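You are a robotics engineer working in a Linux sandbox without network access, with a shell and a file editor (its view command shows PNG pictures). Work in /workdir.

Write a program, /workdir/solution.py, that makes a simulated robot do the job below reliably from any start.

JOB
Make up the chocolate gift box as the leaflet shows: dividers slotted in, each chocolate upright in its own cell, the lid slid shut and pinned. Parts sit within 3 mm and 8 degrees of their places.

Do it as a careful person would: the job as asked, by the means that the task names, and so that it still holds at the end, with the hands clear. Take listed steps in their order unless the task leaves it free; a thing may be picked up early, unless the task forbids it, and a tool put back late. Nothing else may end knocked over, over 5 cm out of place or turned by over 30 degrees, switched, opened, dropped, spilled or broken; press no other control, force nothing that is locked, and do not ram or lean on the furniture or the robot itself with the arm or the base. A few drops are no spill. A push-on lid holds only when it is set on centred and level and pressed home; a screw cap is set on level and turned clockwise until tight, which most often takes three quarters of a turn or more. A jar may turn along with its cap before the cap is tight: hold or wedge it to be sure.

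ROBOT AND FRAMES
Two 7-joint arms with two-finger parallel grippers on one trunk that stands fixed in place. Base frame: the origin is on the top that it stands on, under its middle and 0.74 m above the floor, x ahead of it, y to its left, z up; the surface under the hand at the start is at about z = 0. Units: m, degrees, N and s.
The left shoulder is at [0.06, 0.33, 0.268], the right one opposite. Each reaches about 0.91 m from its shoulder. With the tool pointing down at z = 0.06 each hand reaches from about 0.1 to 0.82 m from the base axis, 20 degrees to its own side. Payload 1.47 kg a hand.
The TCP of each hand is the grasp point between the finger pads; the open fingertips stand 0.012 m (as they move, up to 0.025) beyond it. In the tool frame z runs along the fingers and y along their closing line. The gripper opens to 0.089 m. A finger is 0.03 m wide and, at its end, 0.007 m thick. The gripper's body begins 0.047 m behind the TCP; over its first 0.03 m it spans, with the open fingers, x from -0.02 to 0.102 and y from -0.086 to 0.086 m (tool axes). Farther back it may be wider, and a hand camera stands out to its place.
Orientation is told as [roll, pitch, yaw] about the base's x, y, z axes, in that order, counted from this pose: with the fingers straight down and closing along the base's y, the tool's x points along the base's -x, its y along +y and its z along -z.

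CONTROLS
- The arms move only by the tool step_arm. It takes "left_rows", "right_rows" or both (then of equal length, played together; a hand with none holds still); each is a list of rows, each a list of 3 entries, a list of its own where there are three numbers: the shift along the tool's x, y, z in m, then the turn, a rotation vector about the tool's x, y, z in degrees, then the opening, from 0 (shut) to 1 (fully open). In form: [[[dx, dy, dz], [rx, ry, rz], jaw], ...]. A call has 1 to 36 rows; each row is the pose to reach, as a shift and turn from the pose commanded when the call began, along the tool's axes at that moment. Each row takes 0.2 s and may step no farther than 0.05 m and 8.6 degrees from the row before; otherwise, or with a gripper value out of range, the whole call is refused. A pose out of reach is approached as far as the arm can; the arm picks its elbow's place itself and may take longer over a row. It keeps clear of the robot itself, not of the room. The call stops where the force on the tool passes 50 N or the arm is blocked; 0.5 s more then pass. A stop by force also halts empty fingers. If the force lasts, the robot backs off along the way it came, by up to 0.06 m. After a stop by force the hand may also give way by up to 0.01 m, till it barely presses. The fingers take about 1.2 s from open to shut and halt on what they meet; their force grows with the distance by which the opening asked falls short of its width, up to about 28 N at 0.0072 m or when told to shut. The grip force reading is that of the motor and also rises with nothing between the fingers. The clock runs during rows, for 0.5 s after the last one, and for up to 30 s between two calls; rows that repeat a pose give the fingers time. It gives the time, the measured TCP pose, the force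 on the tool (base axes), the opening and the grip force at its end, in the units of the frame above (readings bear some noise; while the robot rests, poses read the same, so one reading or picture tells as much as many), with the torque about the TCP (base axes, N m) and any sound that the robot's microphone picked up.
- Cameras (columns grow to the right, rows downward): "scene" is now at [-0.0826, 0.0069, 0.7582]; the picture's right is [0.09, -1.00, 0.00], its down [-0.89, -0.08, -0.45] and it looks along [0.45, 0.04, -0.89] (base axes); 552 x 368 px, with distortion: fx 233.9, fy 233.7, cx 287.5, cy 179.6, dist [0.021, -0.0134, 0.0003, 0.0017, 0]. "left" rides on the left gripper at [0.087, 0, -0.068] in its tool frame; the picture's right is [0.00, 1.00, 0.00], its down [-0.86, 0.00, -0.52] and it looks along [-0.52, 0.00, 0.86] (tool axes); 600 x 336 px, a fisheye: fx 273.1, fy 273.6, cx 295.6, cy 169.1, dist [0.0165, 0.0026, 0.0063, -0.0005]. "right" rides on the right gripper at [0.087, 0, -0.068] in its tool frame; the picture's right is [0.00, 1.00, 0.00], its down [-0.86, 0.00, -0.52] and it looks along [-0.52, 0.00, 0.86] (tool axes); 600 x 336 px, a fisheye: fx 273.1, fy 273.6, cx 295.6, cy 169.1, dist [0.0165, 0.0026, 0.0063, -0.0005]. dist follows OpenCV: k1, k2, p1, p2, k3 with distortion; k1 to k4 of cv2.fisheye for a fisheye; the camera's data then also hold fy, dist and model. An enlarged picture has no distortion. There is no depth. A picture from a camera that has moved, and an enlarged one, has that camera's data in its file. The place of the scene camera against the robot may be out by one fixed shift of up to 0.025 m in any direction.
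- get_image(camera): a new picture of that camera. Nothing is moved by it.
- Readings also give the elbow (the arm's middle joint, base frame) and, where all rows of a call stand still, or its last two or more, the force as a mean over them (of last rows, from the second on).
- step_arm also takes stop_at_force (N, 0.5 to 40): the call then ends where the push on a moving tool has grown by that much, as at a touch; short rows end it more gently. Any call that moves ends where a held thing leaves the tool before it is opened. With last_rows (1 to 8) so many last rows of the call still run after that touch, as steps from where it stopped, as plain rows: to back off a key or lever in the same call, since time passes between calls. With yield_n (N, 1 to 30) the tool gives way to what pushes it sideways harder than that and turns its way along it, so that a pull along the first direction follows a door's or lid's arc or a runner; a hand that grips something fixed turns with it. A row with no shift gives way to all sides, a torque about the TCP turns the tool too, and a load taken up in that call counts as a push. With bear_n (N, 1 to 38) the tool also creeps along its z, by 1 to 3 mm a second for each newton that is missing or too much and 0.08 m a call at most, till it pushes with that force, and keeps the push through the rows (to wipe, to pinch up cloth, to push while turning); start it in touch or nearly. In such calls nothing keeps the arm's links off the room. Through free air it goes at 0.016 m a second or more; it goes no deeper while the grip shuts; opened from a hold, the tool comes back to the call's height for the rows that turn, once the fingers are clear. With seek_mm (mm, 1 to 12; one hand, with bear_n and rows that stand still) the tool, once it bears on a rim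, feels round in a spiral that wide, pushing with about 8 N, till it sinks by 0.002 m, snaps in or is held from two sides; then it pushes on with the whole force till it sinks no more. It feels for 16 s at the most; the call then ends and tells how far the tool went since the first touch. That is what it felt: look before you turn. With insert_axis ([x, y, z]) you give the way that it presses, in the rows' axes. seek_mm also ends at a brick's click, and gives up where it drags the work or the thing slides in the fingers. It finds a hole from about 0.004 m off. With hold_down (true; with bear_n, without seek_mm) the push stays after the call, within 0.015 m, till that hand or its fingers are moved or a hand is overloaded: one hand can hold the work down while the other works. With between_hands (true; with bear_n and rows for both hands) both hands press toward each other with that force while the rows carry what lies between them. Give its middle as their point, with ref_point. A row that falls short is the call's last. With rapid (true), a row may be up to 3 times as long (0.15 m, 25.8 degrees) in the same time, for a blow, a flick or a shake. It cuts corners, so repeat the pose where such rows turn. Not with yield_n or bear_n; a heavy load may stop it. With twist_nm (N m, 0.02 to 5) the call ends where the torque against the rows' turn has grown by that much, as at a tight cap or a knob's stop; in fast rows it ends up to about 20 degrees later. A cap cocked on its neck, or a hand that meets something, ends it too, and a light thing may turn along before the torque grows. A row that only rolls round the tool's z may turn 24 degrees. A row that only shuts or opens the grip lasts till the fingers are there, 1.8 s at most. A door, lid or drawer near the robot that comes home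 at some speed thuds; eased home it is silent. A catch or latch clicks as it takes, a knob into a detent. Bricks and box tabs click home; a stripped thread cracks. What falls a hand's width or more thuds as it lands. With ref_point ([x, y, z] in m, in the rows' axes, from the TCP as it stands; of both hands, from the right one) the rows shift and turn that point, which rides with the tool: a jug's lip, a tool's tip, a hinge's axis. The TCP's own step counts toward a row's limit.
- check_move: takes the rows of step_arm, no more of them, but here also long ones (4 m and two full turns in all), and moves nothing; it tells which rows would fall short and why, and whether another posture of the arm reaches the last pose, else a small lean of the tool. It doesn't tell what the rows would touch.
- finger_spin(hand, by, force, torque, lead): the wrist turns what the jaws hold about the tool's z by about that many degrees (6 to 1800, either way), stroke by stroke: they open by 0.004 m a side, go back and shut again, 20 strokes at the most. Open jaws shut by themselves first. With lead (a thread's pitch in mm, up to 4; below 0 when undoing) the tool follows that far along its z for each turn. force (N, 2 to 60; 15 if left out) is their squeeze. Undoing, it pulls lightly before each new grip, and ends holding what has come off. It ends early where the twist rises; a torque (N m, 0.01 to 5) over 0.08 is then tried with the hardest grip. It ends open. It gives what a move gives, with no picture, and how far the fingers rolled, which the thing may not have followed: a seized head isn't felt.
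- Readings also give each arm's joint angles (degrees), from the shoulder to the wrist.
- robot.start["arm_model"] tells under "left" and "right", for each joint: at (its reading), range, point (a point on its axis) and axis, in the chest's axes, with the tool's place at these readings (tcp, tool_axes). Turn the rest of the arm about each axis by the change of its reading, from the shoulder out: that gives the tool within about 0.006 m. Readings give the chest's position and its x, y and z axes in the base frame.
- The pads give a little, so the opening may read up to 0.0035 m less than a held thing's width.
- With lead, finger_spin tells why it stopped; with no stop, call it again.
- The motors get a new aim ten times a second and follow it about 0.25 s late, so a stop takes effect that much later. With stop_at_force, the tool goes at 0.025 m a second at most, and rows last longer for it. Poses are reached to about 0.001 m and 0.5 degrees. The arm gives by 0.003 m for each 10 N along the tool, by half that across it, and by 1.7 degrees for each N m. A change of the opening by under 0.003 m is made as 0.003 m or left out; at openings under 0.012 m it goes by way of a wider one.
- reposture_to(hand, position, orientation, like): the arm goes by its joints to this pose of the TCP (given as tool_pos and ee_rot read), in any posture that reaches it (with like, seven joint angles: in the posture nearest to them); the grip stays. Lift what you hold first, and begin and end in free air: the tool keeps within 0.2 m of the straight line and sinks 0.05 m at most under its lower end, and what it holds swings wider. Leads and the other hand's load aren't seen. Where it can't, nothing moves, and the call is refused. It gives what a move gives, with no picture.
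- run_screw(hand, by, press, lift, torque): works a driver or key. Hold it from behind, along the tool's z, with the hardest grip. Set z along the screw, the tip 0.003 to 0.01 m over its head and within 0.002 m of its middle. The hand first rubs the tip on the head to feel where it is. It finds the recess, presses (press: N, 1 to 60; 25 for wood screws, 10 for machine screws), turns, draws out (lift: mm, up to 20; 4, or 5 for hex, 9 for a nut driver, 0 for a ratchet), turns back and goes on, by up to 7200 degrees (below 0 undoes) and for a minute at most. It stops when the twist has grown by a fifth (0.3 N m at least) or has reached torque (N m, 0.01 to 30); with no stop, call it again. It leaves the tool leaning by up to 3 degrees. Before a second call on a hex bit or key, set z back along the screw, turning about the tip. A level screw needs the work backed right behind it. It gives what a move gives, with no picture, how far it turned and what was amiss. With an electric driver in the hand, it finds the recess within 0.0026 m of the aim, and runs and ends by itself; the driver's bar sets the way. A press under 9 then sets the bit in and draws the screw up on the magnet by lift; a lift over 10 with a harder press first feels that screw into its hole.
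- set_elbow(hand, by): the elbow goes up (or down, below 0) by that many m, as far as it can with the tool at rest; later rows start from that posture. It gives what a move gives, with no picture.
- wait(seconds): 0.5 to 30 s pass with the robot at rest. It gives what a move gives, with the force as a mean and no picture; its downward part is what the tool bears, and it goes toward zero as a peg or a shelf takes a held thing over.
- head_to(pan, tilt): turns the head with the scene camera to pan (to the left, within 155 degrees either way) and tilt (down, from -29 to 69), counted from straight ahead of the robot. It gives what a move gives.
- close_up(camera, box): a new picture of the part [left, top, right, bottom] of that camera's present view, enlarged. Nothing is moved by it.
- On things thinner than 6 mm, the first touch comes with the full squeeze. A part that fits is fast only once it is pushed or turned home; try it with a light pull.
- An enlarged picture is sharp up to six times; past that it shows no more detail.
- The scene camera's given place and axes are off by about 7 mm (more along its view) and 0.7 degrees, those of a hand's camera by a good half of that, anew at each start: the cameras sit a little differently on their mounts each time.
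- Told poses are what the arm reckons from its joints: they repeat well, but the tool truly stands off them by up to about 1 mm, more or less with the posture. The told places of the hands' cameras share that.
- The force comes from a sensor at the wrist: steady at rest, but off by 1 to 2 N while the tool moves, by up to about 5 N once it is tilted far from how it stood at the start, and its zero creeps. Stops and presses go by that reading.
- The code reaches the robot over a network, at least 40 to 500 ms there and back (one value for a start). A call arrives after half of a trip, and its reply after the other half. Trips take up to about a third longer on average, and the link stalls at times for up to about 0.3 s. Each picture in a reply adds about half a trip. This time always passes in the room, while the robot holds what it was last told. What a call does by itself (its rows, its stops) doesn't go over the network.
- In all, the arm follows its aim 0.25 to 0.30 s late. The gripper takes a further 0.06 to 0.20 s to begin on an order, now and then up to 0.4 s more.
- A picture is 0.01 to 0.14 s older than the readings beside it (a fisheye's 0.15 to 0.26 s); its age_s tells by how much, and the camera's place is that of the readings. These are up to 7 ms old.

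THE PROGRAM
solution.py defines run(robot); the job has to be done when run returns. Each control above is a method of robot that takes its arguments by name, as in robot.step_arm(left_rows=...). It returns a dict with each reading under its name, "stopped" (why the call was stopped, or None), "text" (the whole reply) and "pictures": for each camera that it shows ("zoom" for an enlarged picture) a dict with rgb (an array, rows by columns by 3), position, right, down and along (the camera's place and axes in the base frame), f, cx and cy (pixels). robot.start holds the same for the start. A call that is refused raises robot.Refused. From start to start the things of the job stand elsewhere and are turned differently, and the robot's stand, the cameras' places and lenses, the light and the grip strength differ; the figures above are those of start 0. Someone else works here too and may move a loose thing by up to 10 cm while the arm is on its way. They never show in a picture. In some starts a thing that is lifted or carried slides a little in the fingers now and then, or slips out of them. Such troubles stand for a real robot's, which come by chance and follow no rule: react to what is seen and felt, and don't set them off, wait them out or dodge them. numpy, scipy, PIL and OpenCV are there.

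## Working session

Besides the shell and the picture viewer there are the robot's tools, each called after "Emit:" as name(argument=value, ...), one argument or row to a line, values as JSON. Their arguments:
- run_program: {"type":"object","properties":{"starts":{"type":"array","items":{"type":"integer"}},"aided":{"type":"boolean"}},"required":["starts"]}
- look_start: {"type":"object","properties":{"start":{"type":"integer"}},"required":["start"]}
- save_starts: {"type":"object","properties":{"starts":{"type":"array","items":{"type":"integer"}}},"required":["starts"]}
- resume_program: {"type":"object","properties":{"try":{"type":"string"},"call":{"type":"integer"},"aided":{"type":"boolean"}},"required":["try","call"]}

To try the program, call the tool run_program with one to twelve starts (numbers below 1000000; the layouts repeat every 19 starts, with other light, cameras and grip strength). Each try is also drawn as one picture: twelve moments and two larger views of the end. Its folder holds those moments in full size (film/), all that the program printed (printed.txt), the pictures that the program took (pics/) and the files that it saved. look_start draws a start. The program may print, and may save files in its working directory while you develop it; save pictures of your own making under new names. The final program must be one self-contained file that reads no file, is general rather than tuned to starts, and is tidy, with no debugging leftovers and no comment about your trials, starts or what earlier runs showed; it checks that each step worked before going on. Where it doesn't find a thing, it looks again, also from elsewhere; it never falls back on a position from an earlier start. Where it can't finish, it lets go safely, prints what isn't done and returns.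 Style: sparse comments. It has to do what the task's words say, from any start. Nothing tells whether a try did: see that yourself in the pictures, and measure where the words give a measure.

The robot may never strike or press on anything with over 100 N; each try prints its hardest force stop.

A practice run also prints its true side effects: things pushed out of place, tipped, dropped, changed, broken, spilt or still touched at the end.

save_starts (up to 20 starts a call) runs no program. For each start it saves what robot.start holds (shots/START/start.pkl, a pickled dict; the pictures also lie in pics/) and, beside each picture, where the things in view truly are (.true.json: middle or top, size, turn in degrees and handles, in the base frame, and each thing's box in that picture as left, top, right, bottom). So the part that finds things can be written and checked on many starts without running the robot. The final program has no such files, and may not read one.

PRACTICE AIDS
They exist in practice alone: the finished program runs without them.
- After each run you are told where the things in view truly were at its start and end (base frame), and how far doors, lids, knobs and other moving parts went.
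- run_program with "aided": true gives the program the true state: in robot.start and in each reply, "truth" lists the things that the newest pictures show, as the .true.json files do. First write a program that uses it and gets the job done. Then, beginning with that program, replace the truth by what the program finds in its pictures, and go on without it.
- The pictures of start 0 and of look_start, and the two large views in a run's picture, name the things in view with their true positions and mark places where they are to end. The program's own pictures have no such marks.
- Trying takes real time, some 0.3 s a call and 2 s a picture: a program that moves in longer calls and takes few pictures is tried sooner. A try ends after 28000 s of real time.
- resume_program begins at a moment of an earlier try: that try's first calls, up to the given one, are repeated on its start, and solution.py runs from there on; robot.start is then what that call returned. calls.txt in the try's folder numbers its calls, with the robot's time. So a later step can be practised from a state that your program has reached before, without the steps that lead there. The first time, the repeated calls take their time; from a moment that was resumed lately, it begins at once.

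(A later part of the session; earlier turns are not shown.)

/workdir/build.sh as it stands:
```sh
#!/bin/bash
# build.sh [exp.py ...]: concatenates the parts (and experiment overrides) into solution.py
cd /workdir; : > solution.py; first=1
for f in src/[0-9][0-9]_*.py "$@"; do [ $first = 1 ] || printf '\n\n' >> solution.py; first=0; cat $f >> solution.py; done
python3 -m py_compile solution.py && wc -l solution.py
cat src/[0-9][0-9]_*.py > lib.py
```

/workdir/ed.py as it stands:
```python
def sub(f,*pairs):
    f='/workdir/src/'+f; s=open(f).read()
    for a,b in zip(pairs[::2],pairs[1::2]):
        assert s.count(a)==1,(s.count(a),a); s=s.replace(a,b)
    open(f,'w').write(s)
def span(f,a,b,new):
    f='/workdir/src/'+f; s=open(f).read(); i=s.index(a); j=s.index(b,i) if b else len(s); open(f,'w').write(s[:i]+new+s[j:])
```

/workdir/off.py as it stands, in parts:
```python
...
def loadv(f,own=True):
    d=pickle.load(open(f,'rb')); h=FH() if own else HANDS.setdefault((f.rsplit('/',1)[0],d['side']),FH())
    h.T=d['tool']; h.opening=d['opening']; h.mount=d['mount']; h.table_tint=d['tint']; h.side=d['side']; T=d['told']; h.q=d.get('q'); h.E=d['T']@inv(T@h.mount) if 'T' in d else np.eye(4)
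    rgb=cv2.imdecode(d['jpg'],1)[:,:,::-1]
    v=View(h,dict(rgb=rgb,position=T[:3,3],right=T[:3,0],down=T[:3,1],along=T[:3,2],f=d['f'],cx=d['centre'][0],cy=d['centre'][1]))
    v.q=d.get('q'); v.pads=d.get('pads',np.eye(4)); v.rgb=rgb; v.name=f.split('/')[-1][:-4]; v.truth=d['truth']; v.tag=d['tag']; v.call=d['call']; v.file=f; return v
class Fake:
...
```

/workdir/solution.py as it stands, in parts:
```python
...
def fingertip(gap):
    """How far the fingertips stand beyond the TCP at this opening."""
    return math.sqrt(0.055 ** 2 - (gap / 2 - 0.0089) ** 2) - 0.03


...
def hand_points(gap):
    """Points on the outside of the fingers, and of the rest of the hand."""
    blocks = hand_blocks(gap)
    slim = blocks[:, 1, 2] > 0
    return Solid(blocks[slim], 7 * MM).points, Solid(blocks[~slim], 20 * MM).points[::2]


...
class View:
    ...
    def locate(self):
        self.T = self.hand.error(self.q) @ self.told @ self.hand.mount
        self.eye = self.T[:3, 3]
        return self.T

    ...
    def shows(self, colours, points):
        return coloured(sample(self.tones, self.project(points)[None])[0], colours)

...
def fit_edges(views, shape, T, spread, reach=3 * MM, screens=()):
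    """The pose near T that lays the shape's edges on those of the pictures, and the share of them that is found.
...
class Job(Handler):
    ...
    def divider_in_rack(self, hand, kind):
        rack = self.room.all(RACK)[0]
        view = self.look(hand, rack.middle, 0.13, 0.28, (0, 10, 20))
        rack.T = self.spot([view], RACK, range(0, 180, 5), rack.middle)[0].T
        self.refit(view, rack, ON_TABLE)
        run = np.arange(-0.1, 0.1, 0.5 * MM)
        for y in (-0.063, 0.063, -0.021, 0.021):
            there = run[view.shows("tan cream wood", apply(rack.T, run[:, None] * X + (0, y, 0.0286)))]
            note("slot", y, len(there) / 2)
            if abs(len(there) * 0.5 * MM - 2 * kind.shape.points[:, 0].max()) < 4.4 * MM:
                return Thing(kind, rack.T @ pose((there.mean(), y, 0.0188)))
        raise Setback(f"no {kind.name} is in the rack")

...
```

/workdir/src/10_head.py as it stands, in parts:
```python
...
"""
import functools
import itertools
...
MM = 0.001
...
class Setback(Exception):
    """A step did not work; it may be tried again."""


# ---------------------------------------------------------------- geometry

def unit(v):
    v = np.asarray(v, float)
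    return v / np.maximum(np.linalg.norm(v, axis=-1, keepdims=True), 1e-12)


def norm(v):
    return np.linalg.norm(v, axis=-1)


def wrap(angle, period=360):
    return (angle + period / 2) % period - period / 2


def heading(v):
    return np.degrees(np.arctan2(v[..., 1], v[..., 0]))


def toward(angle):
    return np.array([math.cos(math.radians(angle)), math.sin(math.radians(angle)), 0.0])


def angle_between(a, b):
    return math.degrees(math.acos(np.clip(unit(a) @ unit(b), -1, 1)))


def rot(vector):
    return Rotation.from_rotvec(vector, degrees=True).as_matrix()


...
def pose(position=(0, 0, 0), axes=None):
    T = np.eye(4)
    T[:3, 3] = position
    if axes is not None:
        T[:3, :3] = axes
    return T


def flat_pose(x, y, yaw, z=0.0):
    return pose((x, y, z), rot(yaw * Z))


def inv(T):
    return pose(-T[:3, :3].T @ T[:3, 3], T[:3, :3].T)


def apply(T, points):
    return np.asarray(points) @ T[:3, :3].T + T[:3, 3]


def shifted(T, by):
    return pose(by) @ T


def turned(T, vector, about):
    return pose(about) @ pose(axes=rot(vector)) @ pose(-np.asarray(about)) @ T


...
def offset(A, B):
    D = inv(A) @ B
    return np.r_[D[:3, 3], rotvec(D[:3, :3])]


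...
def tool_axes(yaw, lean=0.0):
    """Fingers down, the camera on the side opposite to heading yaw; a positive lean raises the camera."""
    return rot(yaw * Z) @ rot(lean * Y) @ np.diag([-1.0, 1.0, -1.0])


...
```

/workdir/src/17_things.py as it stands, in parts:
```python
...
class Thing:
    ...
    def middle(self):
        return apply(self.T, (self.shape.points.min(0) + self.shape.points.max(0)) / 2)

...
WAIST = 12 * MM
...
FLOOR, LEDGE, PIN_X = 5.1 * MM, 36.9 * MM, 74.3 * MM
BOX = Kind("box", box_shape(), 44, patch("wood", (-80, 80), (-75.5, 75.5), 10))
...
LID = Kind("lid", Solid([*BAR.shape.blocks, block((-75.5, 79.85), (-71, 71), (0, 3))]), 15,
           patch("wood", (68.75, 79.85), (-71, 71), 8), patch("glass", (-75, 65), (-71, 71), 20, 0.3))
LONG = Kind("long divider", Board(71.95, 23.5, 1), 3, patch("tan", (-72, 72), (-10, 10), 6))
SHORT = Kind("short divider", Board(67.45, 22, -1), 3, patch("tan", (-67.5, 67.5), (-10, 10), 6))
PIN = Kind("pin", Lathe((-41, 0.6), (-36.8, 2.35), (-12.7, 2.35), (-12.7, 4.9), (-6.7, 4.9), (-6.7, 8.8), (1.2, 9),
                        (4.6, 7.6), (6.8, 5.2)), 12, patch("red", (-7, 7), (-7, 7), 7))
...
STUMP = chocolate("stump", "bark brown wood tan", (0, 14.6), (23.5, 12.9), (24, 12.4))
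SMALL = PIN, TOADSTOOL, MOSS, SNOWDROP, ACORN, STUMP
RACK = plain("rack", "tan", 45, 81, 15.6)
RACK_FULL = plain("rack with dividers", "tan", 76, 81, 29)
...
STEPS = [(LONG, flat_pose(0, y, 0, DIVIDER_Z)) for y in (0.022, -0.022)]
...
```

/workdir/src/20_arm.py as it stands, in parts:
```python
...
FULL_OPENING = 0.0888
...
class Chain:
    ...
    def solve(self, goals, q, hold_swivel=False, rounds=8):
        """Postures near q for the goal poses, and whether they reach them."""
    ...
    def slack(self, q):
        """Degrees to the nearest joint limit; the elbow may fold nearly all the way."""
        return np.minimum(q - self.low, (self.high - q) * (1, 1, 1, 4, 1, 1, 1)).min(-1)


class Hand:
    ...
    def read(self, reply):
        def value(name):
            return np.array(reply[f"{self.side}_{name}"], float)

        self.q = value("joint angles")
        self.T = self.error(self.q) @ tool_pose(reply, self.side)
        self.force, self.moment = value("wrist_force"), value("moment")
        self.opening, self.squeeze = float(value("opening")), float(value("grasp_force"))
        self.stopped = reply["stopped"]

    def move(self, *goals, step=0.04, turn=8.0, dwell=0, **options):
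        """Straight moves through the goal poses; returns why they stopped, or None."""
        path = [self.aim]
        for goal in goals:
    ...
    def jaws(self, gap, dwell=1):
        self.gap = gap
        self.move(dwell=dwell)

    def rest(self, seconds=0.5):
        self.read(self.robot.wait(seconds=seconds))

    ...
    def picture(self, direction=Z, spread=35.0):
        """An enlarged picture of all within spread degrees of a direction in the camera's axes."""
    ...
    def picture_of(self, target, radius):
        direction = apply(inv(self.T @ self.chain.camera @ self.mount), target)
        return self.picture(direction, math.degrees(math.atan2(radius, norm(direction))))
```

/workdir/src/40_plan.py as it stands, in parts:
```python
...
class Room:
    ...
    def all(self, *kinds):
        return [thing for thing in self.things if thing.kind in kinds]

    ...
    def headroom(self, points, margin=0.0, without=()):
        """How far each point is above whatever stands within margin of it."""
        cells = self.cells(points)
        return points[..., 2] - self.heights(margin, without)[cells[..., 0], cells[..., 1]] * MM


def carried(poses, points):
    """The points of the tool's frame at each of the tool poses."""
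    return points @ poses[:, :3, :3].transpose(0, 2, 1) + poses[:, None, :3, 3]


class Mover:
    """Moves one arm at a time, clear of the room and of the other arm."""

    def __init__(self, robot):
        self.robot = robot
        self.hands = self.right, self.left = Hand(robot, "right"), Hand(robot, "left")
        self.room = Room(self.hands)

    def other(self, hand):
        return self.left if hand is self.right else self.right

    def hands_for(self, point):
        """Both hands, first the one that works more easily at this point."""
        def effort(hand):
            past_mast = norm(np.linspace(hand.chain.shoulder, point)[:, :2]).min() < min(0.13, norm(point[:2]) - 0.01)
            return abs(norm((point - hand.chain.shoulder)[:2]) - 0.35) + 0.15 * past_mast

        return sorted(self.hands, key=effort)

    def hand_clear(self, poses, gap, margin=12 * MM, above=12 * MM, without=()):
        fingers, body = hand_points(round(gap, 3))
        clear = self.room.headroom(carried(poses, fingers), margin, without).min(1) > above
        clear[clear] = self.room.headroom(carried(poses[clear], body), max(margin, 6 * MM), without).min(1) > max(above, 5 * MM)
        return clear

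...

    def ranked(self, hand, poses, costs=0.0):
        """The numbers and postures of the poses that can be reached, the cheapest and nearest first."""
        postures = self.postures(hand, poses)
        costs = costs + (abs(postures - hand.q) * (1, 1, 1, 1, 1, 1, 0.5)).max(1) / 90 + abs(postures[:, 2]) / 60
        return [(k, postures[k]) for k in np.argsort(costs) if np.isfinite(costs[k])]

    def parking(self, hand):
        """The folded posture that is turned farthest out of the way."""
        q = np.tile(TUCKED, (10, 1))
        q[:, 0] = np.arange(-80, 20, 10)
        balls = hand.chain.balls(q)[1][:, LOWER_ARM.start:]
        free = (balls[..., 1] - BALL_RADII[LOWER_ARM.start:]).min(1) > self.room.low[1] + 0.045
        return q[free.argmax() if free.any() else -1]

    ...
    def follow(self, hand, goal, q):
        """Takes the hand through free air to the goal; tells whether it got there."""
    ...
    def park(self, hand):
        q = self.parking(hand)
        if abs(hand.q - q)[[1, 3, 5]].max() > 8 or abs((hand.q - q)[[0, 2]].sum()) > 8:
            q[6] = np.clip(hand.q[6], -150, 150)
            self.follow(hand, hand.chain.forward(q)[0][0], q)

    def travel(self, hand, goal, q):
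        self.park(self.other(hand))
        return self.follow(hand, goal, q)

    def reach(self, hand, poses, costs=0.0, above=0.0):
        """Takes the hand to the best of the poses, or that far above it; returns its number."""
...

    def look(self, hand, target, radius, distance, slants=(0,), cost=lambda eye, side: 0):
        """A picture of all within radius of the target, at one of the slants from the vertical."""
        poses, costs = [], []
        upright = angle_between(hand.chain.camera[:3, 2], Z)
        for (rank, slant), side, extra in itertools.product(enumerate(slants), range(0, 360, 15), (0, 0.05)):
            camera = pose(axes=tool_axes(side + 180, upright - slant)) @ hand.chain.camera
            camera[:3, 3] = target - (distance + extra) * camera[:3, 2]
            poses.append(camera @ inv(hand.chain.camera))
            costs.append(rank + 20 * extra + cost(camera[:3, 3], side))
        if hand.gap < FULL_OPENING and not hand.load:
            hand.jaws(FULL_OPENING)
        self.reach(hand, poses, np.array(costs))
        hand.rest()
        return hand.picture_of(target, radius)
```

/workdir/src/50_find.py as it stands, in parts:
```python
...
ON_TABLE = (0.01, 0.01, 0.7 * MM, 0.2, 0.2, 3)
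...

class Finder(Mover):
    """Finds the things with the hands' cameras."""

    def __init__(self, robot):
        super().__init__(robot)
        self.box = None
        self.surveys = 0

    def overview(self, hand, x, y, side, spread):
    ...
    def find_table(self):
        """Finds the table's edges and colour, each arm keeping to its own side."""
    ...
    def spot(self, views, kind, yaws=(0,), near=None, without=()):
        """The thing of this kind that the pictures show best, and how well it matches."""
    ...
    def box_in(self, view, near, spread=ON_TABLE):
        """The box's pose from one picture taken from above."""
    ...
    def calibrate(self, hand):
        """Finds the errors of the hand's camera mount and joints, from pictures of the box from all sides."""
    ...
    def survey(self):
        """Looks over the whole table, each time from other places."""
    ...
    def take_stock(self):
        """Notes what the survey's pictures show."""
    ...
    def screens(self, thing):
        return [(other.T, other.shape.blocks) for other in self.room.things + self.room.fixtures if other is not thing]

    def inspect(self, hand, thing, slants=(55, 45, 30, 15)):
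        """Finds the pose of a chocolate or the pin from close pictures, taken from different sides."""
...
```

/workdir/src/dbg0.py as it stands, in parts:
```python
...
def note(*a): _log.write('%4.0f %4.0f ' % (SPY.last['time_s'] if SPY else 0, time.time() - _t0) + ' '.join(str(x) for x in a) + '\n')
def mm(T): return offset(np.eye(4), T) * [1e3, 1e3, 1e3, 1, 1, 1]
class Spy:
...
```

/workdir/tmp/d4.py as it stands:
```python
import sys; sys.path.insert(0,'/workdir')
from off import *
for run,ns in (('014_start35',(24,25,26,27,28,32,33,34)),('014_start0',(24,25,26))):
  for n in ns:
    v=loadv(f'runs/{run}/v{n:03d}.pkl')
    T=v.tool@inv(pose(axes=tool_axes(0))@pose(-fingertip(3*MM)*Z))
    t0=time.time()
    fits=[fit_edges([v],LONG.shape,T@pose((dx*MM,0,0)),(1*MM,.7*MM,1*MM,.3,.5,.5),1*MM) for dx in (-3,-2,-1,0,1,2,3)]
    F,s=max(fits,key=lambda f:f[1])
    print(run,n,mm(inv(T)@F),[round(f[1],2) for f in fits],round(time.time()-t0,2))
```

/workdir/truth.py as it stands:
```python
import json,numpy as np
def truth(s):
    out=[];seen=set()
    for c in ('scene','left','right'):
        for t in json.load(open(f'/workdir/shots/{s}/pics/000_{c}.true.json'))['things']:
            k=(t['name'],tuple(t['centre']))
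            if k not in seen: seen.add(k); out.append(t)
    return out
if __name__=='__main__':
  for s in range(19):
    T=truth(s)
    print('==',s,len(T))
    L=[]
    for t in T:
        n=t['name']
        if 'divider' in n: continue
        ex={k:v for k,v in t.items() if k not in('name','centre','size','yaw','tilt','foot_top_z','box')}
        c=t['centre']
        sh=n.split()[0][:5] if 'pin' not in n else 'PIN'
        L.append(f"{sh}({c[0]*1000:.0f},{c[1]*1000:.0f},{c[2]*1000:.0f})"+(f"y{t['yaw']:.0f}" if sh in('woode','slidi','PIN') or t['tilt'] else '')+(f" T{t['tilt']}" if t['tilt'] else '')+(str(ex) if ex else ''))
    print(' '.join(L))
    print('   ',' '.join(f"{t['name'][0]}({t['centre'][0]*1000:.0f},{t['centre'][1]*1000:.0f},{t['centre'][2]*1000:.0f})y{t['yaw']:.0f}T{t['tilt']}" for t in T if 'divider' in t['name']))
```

```bash
cd /workdir && grep -n "v.name=f.split" off.py | cut -c1-200; python3 - <<'EOF'
s=open('/workdir/off.py').read()
s=s.replace("v.q=d.get('q'); v.pads","v.tool=h.T; v.opening=h.opening; v.extra=d.get('extra'); v.pads")
open('/workdir/off.py','w').write(s)
EOF
python3 tmp/d4.py
```

```text
9:    p,tool,tr=pickle.load(open(f,'rb'))[:3]; h.T=pose(*tool); h.opening=p.get('opening',.0888); v=View(h,p); v.rgb=p['rgb']; v.name=f.split('/')[-1][:-4]; v.truth=tr; return v
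26:    v.q=d.get('q'); v.pads=d.get('pads',np.eye(4)); v.rgb=rgb; v.name=f.split('/')[-1][:-4]; v.truth=d['truth']; v.tag=d['tag']; v.call=d['call']; v.file=f; return v
014_start35 24 [-1.51  0.02  0.53  0.07  0.06 -0.79] [0.65, 0.91, 0.91, 0.91, 0.65, 0.72, 0.72] 0.1
014_start35 25 [-1.39  0.16  0.37  0.1  -0.01 -0.78] [0.69, 0.94, 0.95, 0.95, 0.63, 0.72, 0.72] 0.1
014_start35 26 [-1.06  0.08  0.41  0.08 -0.14 -0.63] [0.63, 0.87, 0.87, 0.88, 0.63, 0.7, 0.71] 0.1
014_start35 27 [-0.42 -0.03 -0.38  0.07 -0.18 -0.75] [0.64, 0.79, 0.82, 0.83, 0.71, 0.73, 0.73] 0.1
014_start35 28 [-1.44  0.12  0.35  0.07 -0.02 -0.7 ] [0.68, 0.87, 0.87, 0.77, 0.69, 0.73, 0.72] 0.1
014_start35 32 [-3.03  0.09  0.58  0.06 -0.06 -0.83] [0.93, 0.96, 0.63, 0.63, 0.66, 0.69, 0.73] 0.1
014_start35 33 [-2.95 -0.01  0.65  0.08 -0.01 -0.74] [0.93, 0.93, 0.71, 0.66, 0.69, 0.68, 0.75] 0.1
014_start35 34 [-2.92 -0.06  0.86  0.08 -0.06 -0.68] [0.92, 0.95, 0.76, 0.62, 0.7, 0.69, 0.71] 0.1
014_start0 24 [ 3.27 -0.57  0.47  0.02  0.06  0.16] [0.49, 0.54, 0.51, 0.62, 0.6, 0.53, 0.67] 0.09
014_start0 25 [-1.69 -0.42  0.08  0.01 -0.14  0.14] [0.59, 0.65, 0.65, 0.64, 0.59, 0.62, 0.62] 0.09
014_start0 26 [ 3.05 -0.28  0.44  0.01  0.05  0.14] [0.37, 0.31, 0.33, 0.35, 0.36, 0.4, 0.4] 0.09
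```

```bash
cd /workdir && cat > src/60_handle.py <<'EOF'
# ---------------------------------------------------------------- handling things

HOVER = 0.05
NEARLY = (2 * MM, 2 * MM, 1.5 * MM, 0.5, 0.5, 1)
STANDING = (2 * MM, 2 * MM, 0.1 * MM, 0.2, 0.05, 1)


def moved_with(T, old, new):
    return new @ inv(old) @ T


class Grips:
    """Tool poses in a thing's frame that have a point of it between the fingers: aside from their middle, at a depth from their tips."""

    def __init__(self, point, width, yaws, leans=(0,), asides=(0,), depths=(0,)):
        turns = np.array([pose(point, tool_axes(yaw, lean)) for yaw in yaws for lean in leans])
        slides = np.array([pose((-aside * MM, 0, depth * MM - fingertip(width))) for aside in asides for depth in depths])
        self.poses, self.width = (turns[:, None] @ slides).reshape(-1, 4, 4), width
        self.yaw, self.lean, self.aside, self.depth = np.array(list(itertools.product(yaws, leans, asides, depths)), float).T
        self.costs = np.zeros(len(self.poses))


class Handler(Finder):
    """Takes things up and puts them down."""

    def refit(self, views, thing, spread=NEARLY, screens=(), reach=3 * MM, shifts=((0, 0, 0),), least=0.45):
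        fits = [fit_edges(views, thing.shape, thing.T @ pose(shift), spread, reach, screens) for shift in shifts]
        T, share = max(fits, key=lambda fit: fit[1])
        note("refit", thing.kind.name, mm(inv(thing.T) @ T), round(share, 2))
        if share < least:
            raise Setback(f"the {thing.kind.name} is not where it should be")
        thing.T = T

    def crowding(self, poses, gap, without=()):
        """A cost for how near the open hand comes to other things at these poses."""
        costs = np.full(len(poses), np.inf)
        free = np.flatnonzero((poses[:, 2, 2] < -0.4) & (abs(poses[:, 2, 1]) < 0.55))
        for margin, cost in ((1.5 * MM, 4), (4 * MM, 1.5), (9 * MM, 0)):
            free = free[self.hand_clear(poses[free], gap, margin, MM, without)]
            costs[free] = cost + 6 * abs(poses[free, 2, 1])
        return costs

    def approach(self, thing, choices, play=9 * MM):
        """Takes an open hand above the thing; returns the hand, its grip and the width, from the first of the choices that allows it."""
        for grips in choices:
            poses = thing.T @ grips.poses
            costs = grips.costs + self.crowding(poses, grips.width + play, [thing, *self.room.all(RACK_FULL)[:thing.kind in DIVIDERS]])
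            for hand in self.hands_for(thing.middle):
                with contextlib.suppress(NoWay):
                    k = self.reach(hand, poses, costs, HOVER, grips.width + play)
                    hand.rest()
                    note("approach", thing.kind.name, hand.side, grips.yaw[k], grips.lean[k], grips.aside[k], grips.depth[k], "cost %.1f" % costs[k])
                    return hand, grips.poses[k], grips.width
        raise Setback(f"neither hand can get at the {thing.kind.name}")

    def lower(self, hand, goal, last=0.015, force=2.5):
        """Goes down to the goal, feeling its way over the last part; returns how much is left."""
        if hand.aim[2, 3] > goal[2, 3] + last + MM:
            hand.move(raised(goal, last), step=0.015)
        hand.move(goal, step=0.003, stop_at_force=force)
        return hand.T[2, 3] - goal[2, 3] if hand.stopped else 0.0

    def grasp(self, hand, thing, grip, width, squeeze):
        if self.lower(hand, thing.T @ grip, 0.03) > 1.5 * MM:
            raise Setback(f"the fingers met something beside the {thing.kind.name}")
        hand.jaws(max(0.0, width - squeeze), dwell=4)
        note("grasp", thing.kind.name, round(width, 4), hand.opening, hand.squeeze, hand.force)
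        if not hand.gap + 0.25 * squeeze < hand.opening < width + 4 * MM:
            raise Setback(f"the fingers missed the {thing.kind.name}")
        hand.load = Thing(thing.kind, shifted(inv(grip), offset(hand.T, thing.T @ grip)[:3] * (1, 0, 1)))
        self.room.things = [other for other in self.room.things if other is not thing]
        self.lift(hand)

    def lift(self, hand, by=HOVER):
        if hand.move(raised(hand.aim, 0.01), raised(hand.aim, by), step=0.015):
            raise Setback(f"the {hand.side} hand was stopped as it rose")

    def let_go(self, hand, by):
        hand.load = None
        hand.jaws(hand.opening + by, dwell=3)
        self.lift(hand)

    def free_spots(self, hand, radius):
        """Places on the bare table with room around them, where the hand works easily."""
        room = self.room
        spots = np.array([(x, y, MM) for x in np.arange(0.14, room.high[0] - 0.05, 0.02)
                          for y in np.arange(room.low[1] + 0.1, room.high[1] - 0.1, 0.02)])
        spots = spots[room.headroom(spots, radius) > 0]
        costs = abs(norm((spots - hand.chain.shoulder)[:, :2]) - 0.36) + 0.3 * norm(spots - self.box.middle)
        costs += 0.1 * (room.headroom(spots, radius + 0.025) < 0) + 0.15 * (room.headroom(spots + 0.1 * Z, radius + 0.09) < 0)
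        picks = []
        while len(picks) < 6 and np.isfinite(costs).any():
            picks.append(spots[costs.argmin()] * (1, 1, 0))
            costs[norm(spots - picks[-1]) < 0.06] = np.inf
        return picks

    def set_down(self, hand, tilt_cost):
        """Puts a round thing on a free spot, at the tilt that costs least."""
        load, poses, costs = hand.load, [], []
        for lean in range(-40, 66, 5):
            held = Thing(load.kind, pose(axes=tool_axes(0, lean)) @ load.T)
            foot = np.r_[held.middle[:2], apply(held.T, held.shape.points)[:, 2].min()]
            for drop in (0.3, 2, 4, 6, 9, 12):
                poses.append(pose(drop * MM * Z - foot, tool_axes(0, lean)))
                costs.append(tilt_cost(held.tilt) + drop / 3 + abs(lean) / 40)
        places = np.array([flat_pose(*spot[:2], yaw) for spot in self.free_spots(hand, 0.045) for yaw in range(0, 360, 20)])
        poses = (places.reshape(-1, 1, 4, 4) @ poses).reshape(-1, 4, 4)
        costs = np.add.outer(np.arange(len(places)) / 60, costs).ravel() + self.crowding(poses, hand.opening + 12 * MM)
        goal = poses[self.reach(hand, poses, costs, HOVER)]
        self.lower(hand, goal, 0.03, 2)
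        thing = Thing(load.kind, hand.T @ load.T)
        note("set down", mm(thing.T)[:3], "tilt %.0f" % thing.tilt, "drop %.1f" % (apply(thing.T, thing.shape.points)[:, 2].min() * 1e3))
        self.let_go(hand, 12 * MM)
        self.room.things.append(thing)
        return thing
EOF
cat > src/70_job.py <<'EOF'
# ---------------------------------------------------------------- the job

IN_HAND = (MM, 0.7 * MM, MM, 0.3, 0.5, 0.5)
LENGTHWISE = np.arange(-4, 4.1, 1.0)[:, None] * MM * X
# How far above its foot the fingertips hold a chocolate, and how far it falls when they stop above the dividers.
HOLD, FALL = 9.5 * MM, 11.3 * MM


def turns_of(T, step):
    return np.array([T @ flat_pose(0, 0, yaw) for yaw in range(0, 360, step)])


def wall_clearance(poses, gap):
    """How far the fingers stay from the box at these tool poses in its frame."""
    points = hand_points(round(gap, 3))[0]
    points = carried(poses, points[points[:, 2] > 0])[:, :, None]
    return norm(points - np.clip(points, *BOX.shape.blocks.swapaxes(0, 1))).min((1, 2))


def level(T):
    """The same pose of a round thing, with its y axis level."""
    return pose(T[:3, 3], rot(heading(T[:3, 2]) * Z) @ rot(angle_between(T[:3, 2], Z) * Y))


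class Job(Handler):
    def __init__(self, robot):
        super().__init__(robot)
        self.done = []

    def prepare(self):
        self.find_table()
        self.survey()
        for hand in (self.left, self.right):
            self.calibrate(hand)
        T = self.box.T
        for view in self.views:
            view.locate()
        self.take_stock()
        self.box.T = T

    def contents(self):
        return [Thing(kind, self.box.T @ place) for kind, place in self.done]

    def find_box(self, hand):
        self.box.T = self.box_in(self.look(hand, self.box.middle, 0.135, 0.3, (0, 12)), self.box.middle)

    def sight_load(self, hand, views, spread, **how):
        """Measures the held thing and the box in the same pictures; returns the thing."""
        held = Thing(hand.load.kind, hand.T @ hand.load.T)
        self.refit(views, held, spread, screens_of([self.box]), **how)
        self.refit(views, self.box, screens=screens_of([held, *self.contents()][held.kind is LID:]))
        hand.load.T = inv(hand.T) @ held.T
        check(held)
        return held

    def check_box(self, hand):
        """Measures all that has been put into the box."""
        diagonal = heading(self.box.T[:3, 0]) + 45
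        views = []
        for _ in range(2):
            views.append(self.look(hand, self.box.middle, 0.105, 0.22, (20, 12), lambda eye, side: abs(wrap(side - diagonal, 90)) / 10
                                   + sum(40 * (0.15 - norm(eye - view.eye)) for view in views)))
        self.refit(views, self.box, screens=screens_of(self.contents()))
        things = self.contents()
        for thing in things:
            spread = (0.5 * MM, 0.5 * MM, 2 * MM, 2, 1, 0.3) if thing.kind in DIVIDERS else (3 * MM, 3 * MM, 0.3 * MM, 1, 1, 0.01)
            T, share = fit_edges(views, thing.shape, thing.T, spread, 2.5 * MM, screens_of([self.box, *(t for t in things if t is not thing)]))
            if thing is things[-1] or len(things) == 13:
                note("CHECK", thing.kind.name, mm(inv(thing.T) @ T), round(share, 2))
                check(thing)

    # Dividers

    def divider_in_rack(self, kind):
        rack = self.room.all(RACK)[0]
        view = self.look(self.hands_for(rack.middle)[0], rack.middle, 0.13, 0.28, (0, 10, 20))
        rack.T = self.spot([view], RACK, range(0, 180, 5), rack.middle)[0].T
        self.refit([view], rack, ON_TABLE)
        run = np.arange(-0.1, 0.1, 0.5 * MM)
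        for y in (-0.063, 0.063, -0.021, 0.021):
            there = run[view.shows("tan cream wood", apply(rack.T, run[:, None] * X + (0, y, 0.0286)))]
            note("slot", y, len(there) / 2)
            if abs(len(there) * 0.5 * MM - 2 * kind.shape.points[:, 0].max()) < 4.4 * MM:
                return Thing(kind, flat_pose(*apply(rack.T, (there.mean(), y, 0))[:2], heading(rack.T[:3, 0]), 0.0188))
        raise Setback(f"no {kind.name} is in the rack")

    def take_divider(self, kind):
        divider = self.divider_in_rack(kind)
        grips = Grips((0, 0, 0), 3 * MM, (0, 180), range(-30, 31, 10), (0,), (0, -2, -4, -6))
        grips.costs = abs(grips.lean) / 3 - grips.depth
        hand, grip, width = self.approach(divider, [grips], 17 * MM)
        self.refit([hand.picture(np.array([0, -0.2, 1]), 25)], divider, STANDING, screens_of(self.room.all(RACK)), 1.5 * MM, LENGTHWISE)
        self.grasp(hand, divider, grip, width, width)
        return hand

    def slot_divider(self, kind, place):
        hand = self.take_divider(kind)
        places = turns_of(place, 180)
        place = places[self.reach(hand, self.box.T @ places @ inv(hand.load.T), above=0.065)]
        hand.rest()

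        def sight():
            held = self.sight_load(hand, [hand.picture(np.array([0, -0.07, 1]), 33)], IN_HAND, reach=MM, shifts=LENGTHWISE)
            note("  rel", mm(inv(self.box.T @ place) @ held.T))
            return moved_with(hand.T, held.T, self.box.T @ place)

        hand.move(shifted(sight(), 0.043 * Z), step=0.01)
        goal = sight()
        for k in range(10):
            left = hand.T[2, 3] - goal[2, 3]
            if k % 2:
                here = hand.T
                hand.move(*[turned(shifted(here, (0.7 + 0.1 * k) * MM * toward(a) - MM * Z), 0.3 * math.sin(a / 35) * Z, here[:3, 3])
                            for a in range(0, 720, 45)], here)
                goal = shifted(here, -left * Z)
            else:
                left += 2 * MM * (k > 0)
                hand.move(shifted(goal, left * Z))
            heights = np.r_[np.arange(left, min(left - 4 * MM, 0.029), -MM), np.arange(min(left - 4 * MM, 0.029), -4 * MM, -1.5 * MM)]
            hand.move(*[shifted(goal, h * Z) for h in heights], stop_at_force=3)
            note("down", k)
            goal = sight()
            if hand.T[2, 3] - goal[2, 3] < 2 * MM:
                break
        else:
            raise Setback(f"the {kind.name} does not go into its slots")
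        self.let_go(hand, 8 * MM)
        return hand

    # Chocolates

    def cell_poses(self, place, held, width):
        """Tool poses in the box's frame for letting a chocolate go above its place, and their costs."""
        poses = turns_of(shifted(place, FALL * Z), 5) @ inv(held)
        clearance = wall_clearance(poses, width + 2 * MM)
        return poses, np.where(clearance > 0.3 * MM, np.maximum(0, 5 - clearance / MM), np.inf)

    def chocolate_grips(self, thing, place):
        """Grips that can put it straight into its cell, then those that can stand it up, then any."""
        shape = thing.shape
        if thing.tilt < 35:
            width = 2 * max(np.interp(HOLD - WAIST, shape.z, shape.r), shape.r[shape.z > HOLD - WAIST].max())
            grips = Grips((HOLD - WAIST) * Z, width, range(0, 360, 10), (0,), (0, -3, 3, -7, 7, -10.5, 10.5))
            for k, aside in enumerate(grips.aside[:7]):
                poses, costs = self.cell_poses(place, inv(grips.poses[k]), width)
                fine = np.isfinite(costs)
                reached = [np.isfinite(self.postures(hand, self.box.T @ poses[fine])[:, 0]) for hand in self.hands]
                grips.costs[grips.aside == aside] = abs(aside) / 4 + min(costs[fine][reached[0] & reached[1]], default=np.inf)
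            yield grips
        grips = Grips(-3 * MM * Z, 2 * shape.radius, range(0, 360, 15), range(-180, 180, 5), (0, -5, 5, -9, 9), (4, 7))
        lean = np.clip(grips.lean, -35, 60)
        fall = (15 + grips.aside * np.sign(lean)) * np.sin(np.radians(abs(lean))) + grips.depth * np.cos(np.radians(lean)) - 8
        grips.costs = abs(grips.lean - lean) / 5 + np.maximum(fall, 0) / 3 + abs(grips.aside) / 10 + abs(lean) / 60 - grips.depth / 6
        yield grips
        for width in (30 * MM, 34 * MM):
            grips = Grips((0, 0, 0), width, range(0, 360, 10), range(-30, 46, 15), (0, -5, 5), (5,))
            grips.poses = inv(thing.T) @ pose(thing.middle) @ grips.poses
            grips.costs = abs(grips.lean) / 30 + abs(np.ptp(grips.poses[:, :3, 1] @ shape.points.T, axis=1) - width) / MM
            yield grips

    def take_round(self, thing, choices, squeeze):
        """Takes up a chocolate or the pin; returns the hand."""
        hand, grip, width = self.approach(thing, choices)
        seen = Thing(thing.kind, thing.T)
        self.refit([hand.picture_of(thing.middle, 0.04)], seen, (2 * MM, 2 * MM, 2 * MM, 1, 1, 0.01), self.screens(thing), least=0.4)
        sight = seen.T[:3, 3] - apply(hand.T, hand.chain.camera[:3, 3])
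        change = seen.T[:3, 3] - thing.T[:3, 3]
        thing.T = shifted(thing.T, change - sight * change[2] / sight[2])
        check(thing)
        self.grasp(hand, thing, grip, min(width, np.ptp(thing.shape.points @ grip[:3, 1])), squeeze)
        return hand

    def examine(self, thing):
        for hand in self.hands_for(thing.middle):
            with contextlib.suppress(NoWay):
                self.inspect(hand, thing)
                thing.T = pose(thing.T[:3, 3]) if thing.tilt < 7 and thing.kind is not PIN else level(thing.T)
                return
        raise Setback(f"neither hand can get a look at the {thing.kind.name}")

    def pack_chocolate(self, kind, place):
        things = self.room.all(kind)
        if not things:
            raise Setback(f"no {kind.name} is to be seen")
        thing = max(things, key=lambda t: sum(self.room.headroom(t.middle[None], r, [t])[0] > 0 for r in (0.02, 0.03, 0.04)))
        steady = math.degrees(math.atan2(kind.shape.r[0], WAIST)) - 12
        for _ in range(5):
            self.examine(thing)
            hand = self.take_round(thing, self.chocolate_grips(thing, place), SQUEEZE)
            poses, costs = self.cell_poses(place, hand.load.T, hand.opening)
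            if hand.load.tilt > 179 and abs(hand.load.T[2, 3] - fingertip(hand.opening) + WAIST - HOLD) < 1.5 * MM and np.isfinite(costs).any():
                break
            thing = self.set_down(hand, lambda tilt: tilt / 5 if tilt < steady else 12 + abs(tilt - 100) / 10)
        else:
            raise Setback(f"the {kind.name} does not stand up")
        goal = poses[self.reach(hand, self.box.T @ poses, costs, HOVER)]
        hand.rest()
        self.sight_load(hand, [hand.picture(np.array([0, 0.05, 1]), 33)], (2 * MM, 0.3 * MM, 0.3 * MM, 0.3, 1, 0.01))
        miss = (place - goal @ hand.load.T)[:3, 3] * (1, 1, 0)
        note("  miss", miss * 1e3, "clear", wall_clearance(goal[None], hand.opening + 2 * MM) * 1e3)
        left = self.lower(hand, self.box.T @ goal, 0.035, 2)
        note("  left", round(left * 1e3, 1), mm(inv(self.box.T @ place) @ hand.T @ hand.load.T)[:3])
        if left > 10 * MM:
            raise Setback(f"the {kind.name} does not go into its cell")
        self.let_go(hand, 2 * MM)
        return hand

    # Lid and pin

    def take_lid(self):
        lid = self.room.all(LID)[0]
        view = self.look(self.hands_for(lid.middle)[0], lid.middle, 0.14, 0.28, (0, 10, 20))
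        lid.T = self.spot([view], LID, range(0, 360, 4), lid.middle)[0].T
        self.refit([view], lid, ON_TABLE)
        grips = Grips((PIN_X, 0, 6 * MM), 11.1 * MM, (90, 270), range(-30, 31, 10), (0,), (0, -2, -4, -6))
        grips.costs = abs(grips.lean) / 3 - grips.depth + np.where(15 * np.sin(np.radians(abs(grips.lean))) + grips.depth < 2, 0, np.inf)
        hand, grip, width = self.approach(lid, [grips], 14 * MM)
        self.refit([hand.picture(np.array([0, -0.1, 1]), 33)], lid, STANDING)
        self.grasp(hand, lid, grip, width, width)
        return hand

    def slide_lid(self, kind, place):
        hand = self.take_lid()
        self.reach(hand, [self.box.T @ place @ inv(hand.load.T)], above=HOVER)
        hand.rest()
        views = [hand.picture_of(apply(hand.T @ hand.load.T, x * X), 0.09) for x in (0.05, -0.04)]
        self.sight_load(hand, views, (MM, MM, MM, 0.5, 1, 0.5))

        def at(out, up=0.0, dip=0.0):
            lid = turned(shifted(place, (out, 0, up)), -dip * Y, (out - 0.0755, 0, LEDGE + up))
            return self.box.T @ lid @ inv(hand.load.T)

        hand.move(at(0.149, HOVER, 2), step=0.02)
        left = self.lower(hand, at(0.149, -1 * MM, 2), 0.008, 1.5)
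        note("lid down", left, hand.force, hand.moment)
        for out, up, dip in ((0.14, -0.5, 2), (0.125, 0, 1), (0.1, 0.5, 0), (0.06, 0.5, 0), (0.02, 0.5, 0), (-0.002, 0.5, 0)):
            hand.move(at(out, up * MM, dip), step=0.004, stop_at_force=8, dwell=2)
            note("lid", out, hand.force, hand.moment, mm(inv(self.box.T @ place) @ hand.T @ hand.load.T))
            hand.picture_of(apply(self.box.T, (0.06, 0, 0.04)), 0.09)
            check(Thing(LID, hand.T @ hand.load.T))
            check(self.box)
        self.let_go(hand, 10 * MM)
        self.room.things.append(Thing(LID, self.box.T @ place))
        return hand

    def set_pin(self, kind, place):
        pin = self.room.all(PIN)[0]
        self.examine(pin)
        grips = Grips(-2 * MM * Z, 18 * MM, range(0, 360, 15), range(-30, 61, 5), (0, -4, 4, -7, 7, -10, 10), (3, 5))
        grips.costs = abs(grips.lean - 25) / 20 + abs(grips.aside) / 5 - grips.depth / 3
        hand = self.take_round(pin, [grips], 6 * MM)
        poses = self.box.T @ turns_of(shifted(place, 9 * MM * Z), 10) @ inv(hand.load.T)
        k = self.reach(hand, poses, self.crowding(poses, hand.opening + 8 * MM), 0.035)
        place = place @ flat_pose(0, 0, 10 * k)
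        hand.rest()
        held = self.sight_load(hand, [hand.picture(np.array([0, 0.0, 1]), 33)], (2 * MM, 2 * MM, 2 * MM, 4, 4, 0.01))
        goal = moved_with(hand.T, held.T, self.box.T @ place)
        hand.move(shifted(goal, 0.032 * Z), step=0.01)
        left = self.lower(hand, shifted(goal, 9 * MM * Z), 0.03, 4)
        note("pin left", left, hand.force)
        hand.picture(Z, 25)
        self.let_go(hand, 8 * MM)
        hand.jaws(0)
        poses = self.box.T @ place @ Grips(6.8 * MM * Z, 0, range(0, 360, 15)).poses
        goal = poses[self.reach(hand, poses, above=0.04)]
        hand.rest()
        hand.picture(Z, 25)
        check(Thing(PIN, self.box.T @ place))
        for force in (3, 10, 20):
            left = self.lower(hand, shifted(goal, -10 * MM * Z), 0.04, force)
            note("press", force, round(left * 1e3 - 10, 1), hand.force)
        self.lift(hand)
        hand.picture(Z, 25)
        check(Thing(PIN, self.box.T @ place))
        return hand

    def recover(self):
        for hand in self.hands:
            if hand.load and hand.load.kind in SMALL:
                self.lift(hand)
                self.set_down(hand, lambda tilt: 0)
            elif hand.load:
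                raise Setback("holding")
            elif hand.T[2, 3] < 0.12:
                self.lift(hand)
        self.survey()
        self.find_box(self.left)

    def work(self):
        self.prepare()
        for kind, place in STEPS:
            step = {LONG: self.slot_divider, SHORT: self.slot_divider, LID: self.slide_lid, PIN: self.set_pin}.get(kind, self.pack_chocolate)
            for _ in range(3):
                try:
                    note("STEP", kind.name, mm(place)[:2])
                    hand = step(kind, place)
                    if kind not in (LID, PIN):
                        self.done.append((kind, place))
                    self.check_box(hand)
                    break
                except Setback as setback:
                    note("SETBACK", setback)
                    self.recover()
EOF
cat > tmp/e.py <<'EOF'
import sys; sys.path.insert(0,'/workdir')
from ed import *
sub('10_head.py','import functools','import contextlib\nimport functools','''    """A step did not work; it may be tried again."""
''','''    """A step did not work; it may be tried again."""


class NoWay(Setback):
    """A hand cannot get to where it is wanted."""
''')
sub('17_things.py','SMALL = PIN,','DIVIDERS = LONG, SHORT\nSMALL = PIN,')
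sub('20_arm.py','''        self.stopped = reply["stopped"]
''','''        self.stopped = reply["stopped"]
        if self.load and "left the tool" in (self.stopped or ""):
            name, self.load, self.aim = self.load.kind.name, None, self.T
            raise Setback(f"the {name} slipped out of the fingers")
''')
sub('40_plan.py','''class Mover:''','''def raised(poses, by):
    """Tool poses moved upward in the plane between the fingers."""
    poses = np.array(poses)
    across = poses[..., :3, 1]
    poses[..., :3, 3] += by * unit(Z - across[..., 2:] * across)
    return poses


class Mover:''')
span('40_plan.py','    def ranked','    def parking','')
span('40_plan.py','    def travel','    def look','''    def reach(self, hand, poses, costs=0.0, above=0.0, gap=None):
        """Takes the hand to the cheapest and nearest of the poses, or that far above it; returns its number."""
        poses, costs, gap = np.array(poses), costs + np.zeros(len(poses)), hand.gap if gap is None else gap
        order = np.argsort(costs, kind="stable")[:np.isfinite(costs).sum()]
        tries = itertools.count()
        for batch in np.split(order, range(200, len(order), 200)):
            batch = batch[self.hand_clear(raised(poses[batch], above), gap, 7 * MM, 9 * MM)]
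            postures = self.postures(hand, poses[batch])
            efforts = costs[batch] + (abs(postures - hand.q) * (1, 1, 1, 1, 1, 1, 0.5)).max(1) / 90 + abs(postures[:, 2]) / 60
            for k in np.argsort(efforts)[:np.isfinite(efforts).sum()]:
                goal = raised(poses[batch[k]], above)
                q, reached = hand.chain.solve(goal, postures[k])
                if reached[0] and hand.chain.slack(q[0]) > 4 and next(tries) < 10:
                    self.park(self.other(hand))
                    if gap != hand.gap:
                        hand.jaws(gap)
                    if self.follow(hand, goal, q[0]):
                        return batch[k]
        raise NoWay(f"the {hand.side} hand finds no free way")

''')
sub('40_plan.py','''        if hand.gap < FULL_OPENING and not hand.load:
            hand.jaws(FULL_OPENING)
        self.reach(hand, poses, np.array(costs))
''','''        self.reach(hand, poses, np.array(costs), gap=None if hand.load else FULL_OPENING)
''')
sub('50_find.py','''        return [(other.T, other.shape.blocks) for other in self.room.things + self.room.fixtures if other is not thing]
''','''        return screens_of(other for other in self.room.things + self.room.fixtures if other is not thing)
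''','class Finder','''def screens_of(things):
    return [(thing.T, thing.shape.blocks) for thing in things]


class Finder''')
EOF
python3 tmp/e.py; cat >> src/dbg0.py <<'EOF'
def check(t):
    if not SPY.truth: return
    word = {'lid': 'lid', 'pin': 'pin', 'box': 'box'}.get(t.kind.name, t.kind.name + ('' if 'div' in t.kind.name else ' choc'))
    c = [u for u in SPY.truth if word in u['name'] and 'holder' not in u['name']]
    if c:
        u = min(c, key=lambda u: norm(np.array(u['centre']) - t.middle))
        note('   true-est', t.kind.name, (u['centre'] - t.middle) * 1e3, 'tilt', u['tilt'], round(t.tilt), 'dyaw %.1f' % wrap(u['yaw'] - heading(t.T[:3, 0]), 90) if t.kind not in SMALL else '')
SQUEEZE = 0.0015
EOF
cat > src/e9.py <<'EOF'
def run(robot):
    job = Job(Spy(robot))
    try: job.work()
    except Setback as e: note('GAVE UP', e)
    note('end')
EOF
./build.sh src/dbg0.py src/e9.py; python3 -m pyflakes solution.py 2>&1 | head
```

```text
1657 solution.py
python3.13: No module named pyflakes
```

```bash
cd /workdir && cat > src/e9.py <<'EOF'
import os, traceback
def run(robot):
    job = Job(Spy(robot)); note(os.getcwd(), robot.start['left_tool_pos'])
    key = round(robot.start['left_tool_pos'][0], 4)
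    if key in SUBSETS: STEPS[:] = [STEPS[k] for k in SUBSETS[key]]
    try: job.work()
    except Setback as e: note('GAVE UP', e)
    except Exception: note('CRASH', traceback.format_exc())
    note('end')
EOF
cat > subs.py <<'EOF'
# subs.py start:steps ... -> src/subs.py (which steps to run on which start) and build
import sys,pickle,os
d={round(pickle.load(open(f"shots/{a.split(':')[0]}/start.pkl",'rb'))['left_tool_pos'][0],4):eval('['+a.split(':')[1]+']') for a in sys.argv[1:]}
open('src/subs.py','w').write(f'SUBSETS = {d}\n'); os.system('./build.sh src/dbg0.py src/subs.py src/e9.py')
EOF
cat > lg.sh <<'EOF'
#!/bin/bash
# lg.sh run [pattern] : log without the survey lines
grep -vE "^ *[0-9]+ +[0-9]+ (box|leaflet|rack|lid|slab|pin holder|moss|toadstool|acorn|pin|snowdrop|stump) [0-9.]+ \[[^]]*\]$|box_in|slot " runs/$1/log.txt | grep -E "${2:-.}" | sed -E 's/^ *([0-9]+) +[0-9]+ /\1 /; s/  +/ /g' | cut -c1-${3:-170}
EOF
chmod +x lg.sh; ls shots | tr '\n' ' '; python3 subs.py 0:0,1,2,3,4,5,6 3:13,14 5:4,5,6,7,8,9
```

```text
0 1 10 1000 11 12 13 14 15 16 17 18 19 2 22 3 4 41 5 54321 6 7 8 9 1664 solution.py
```

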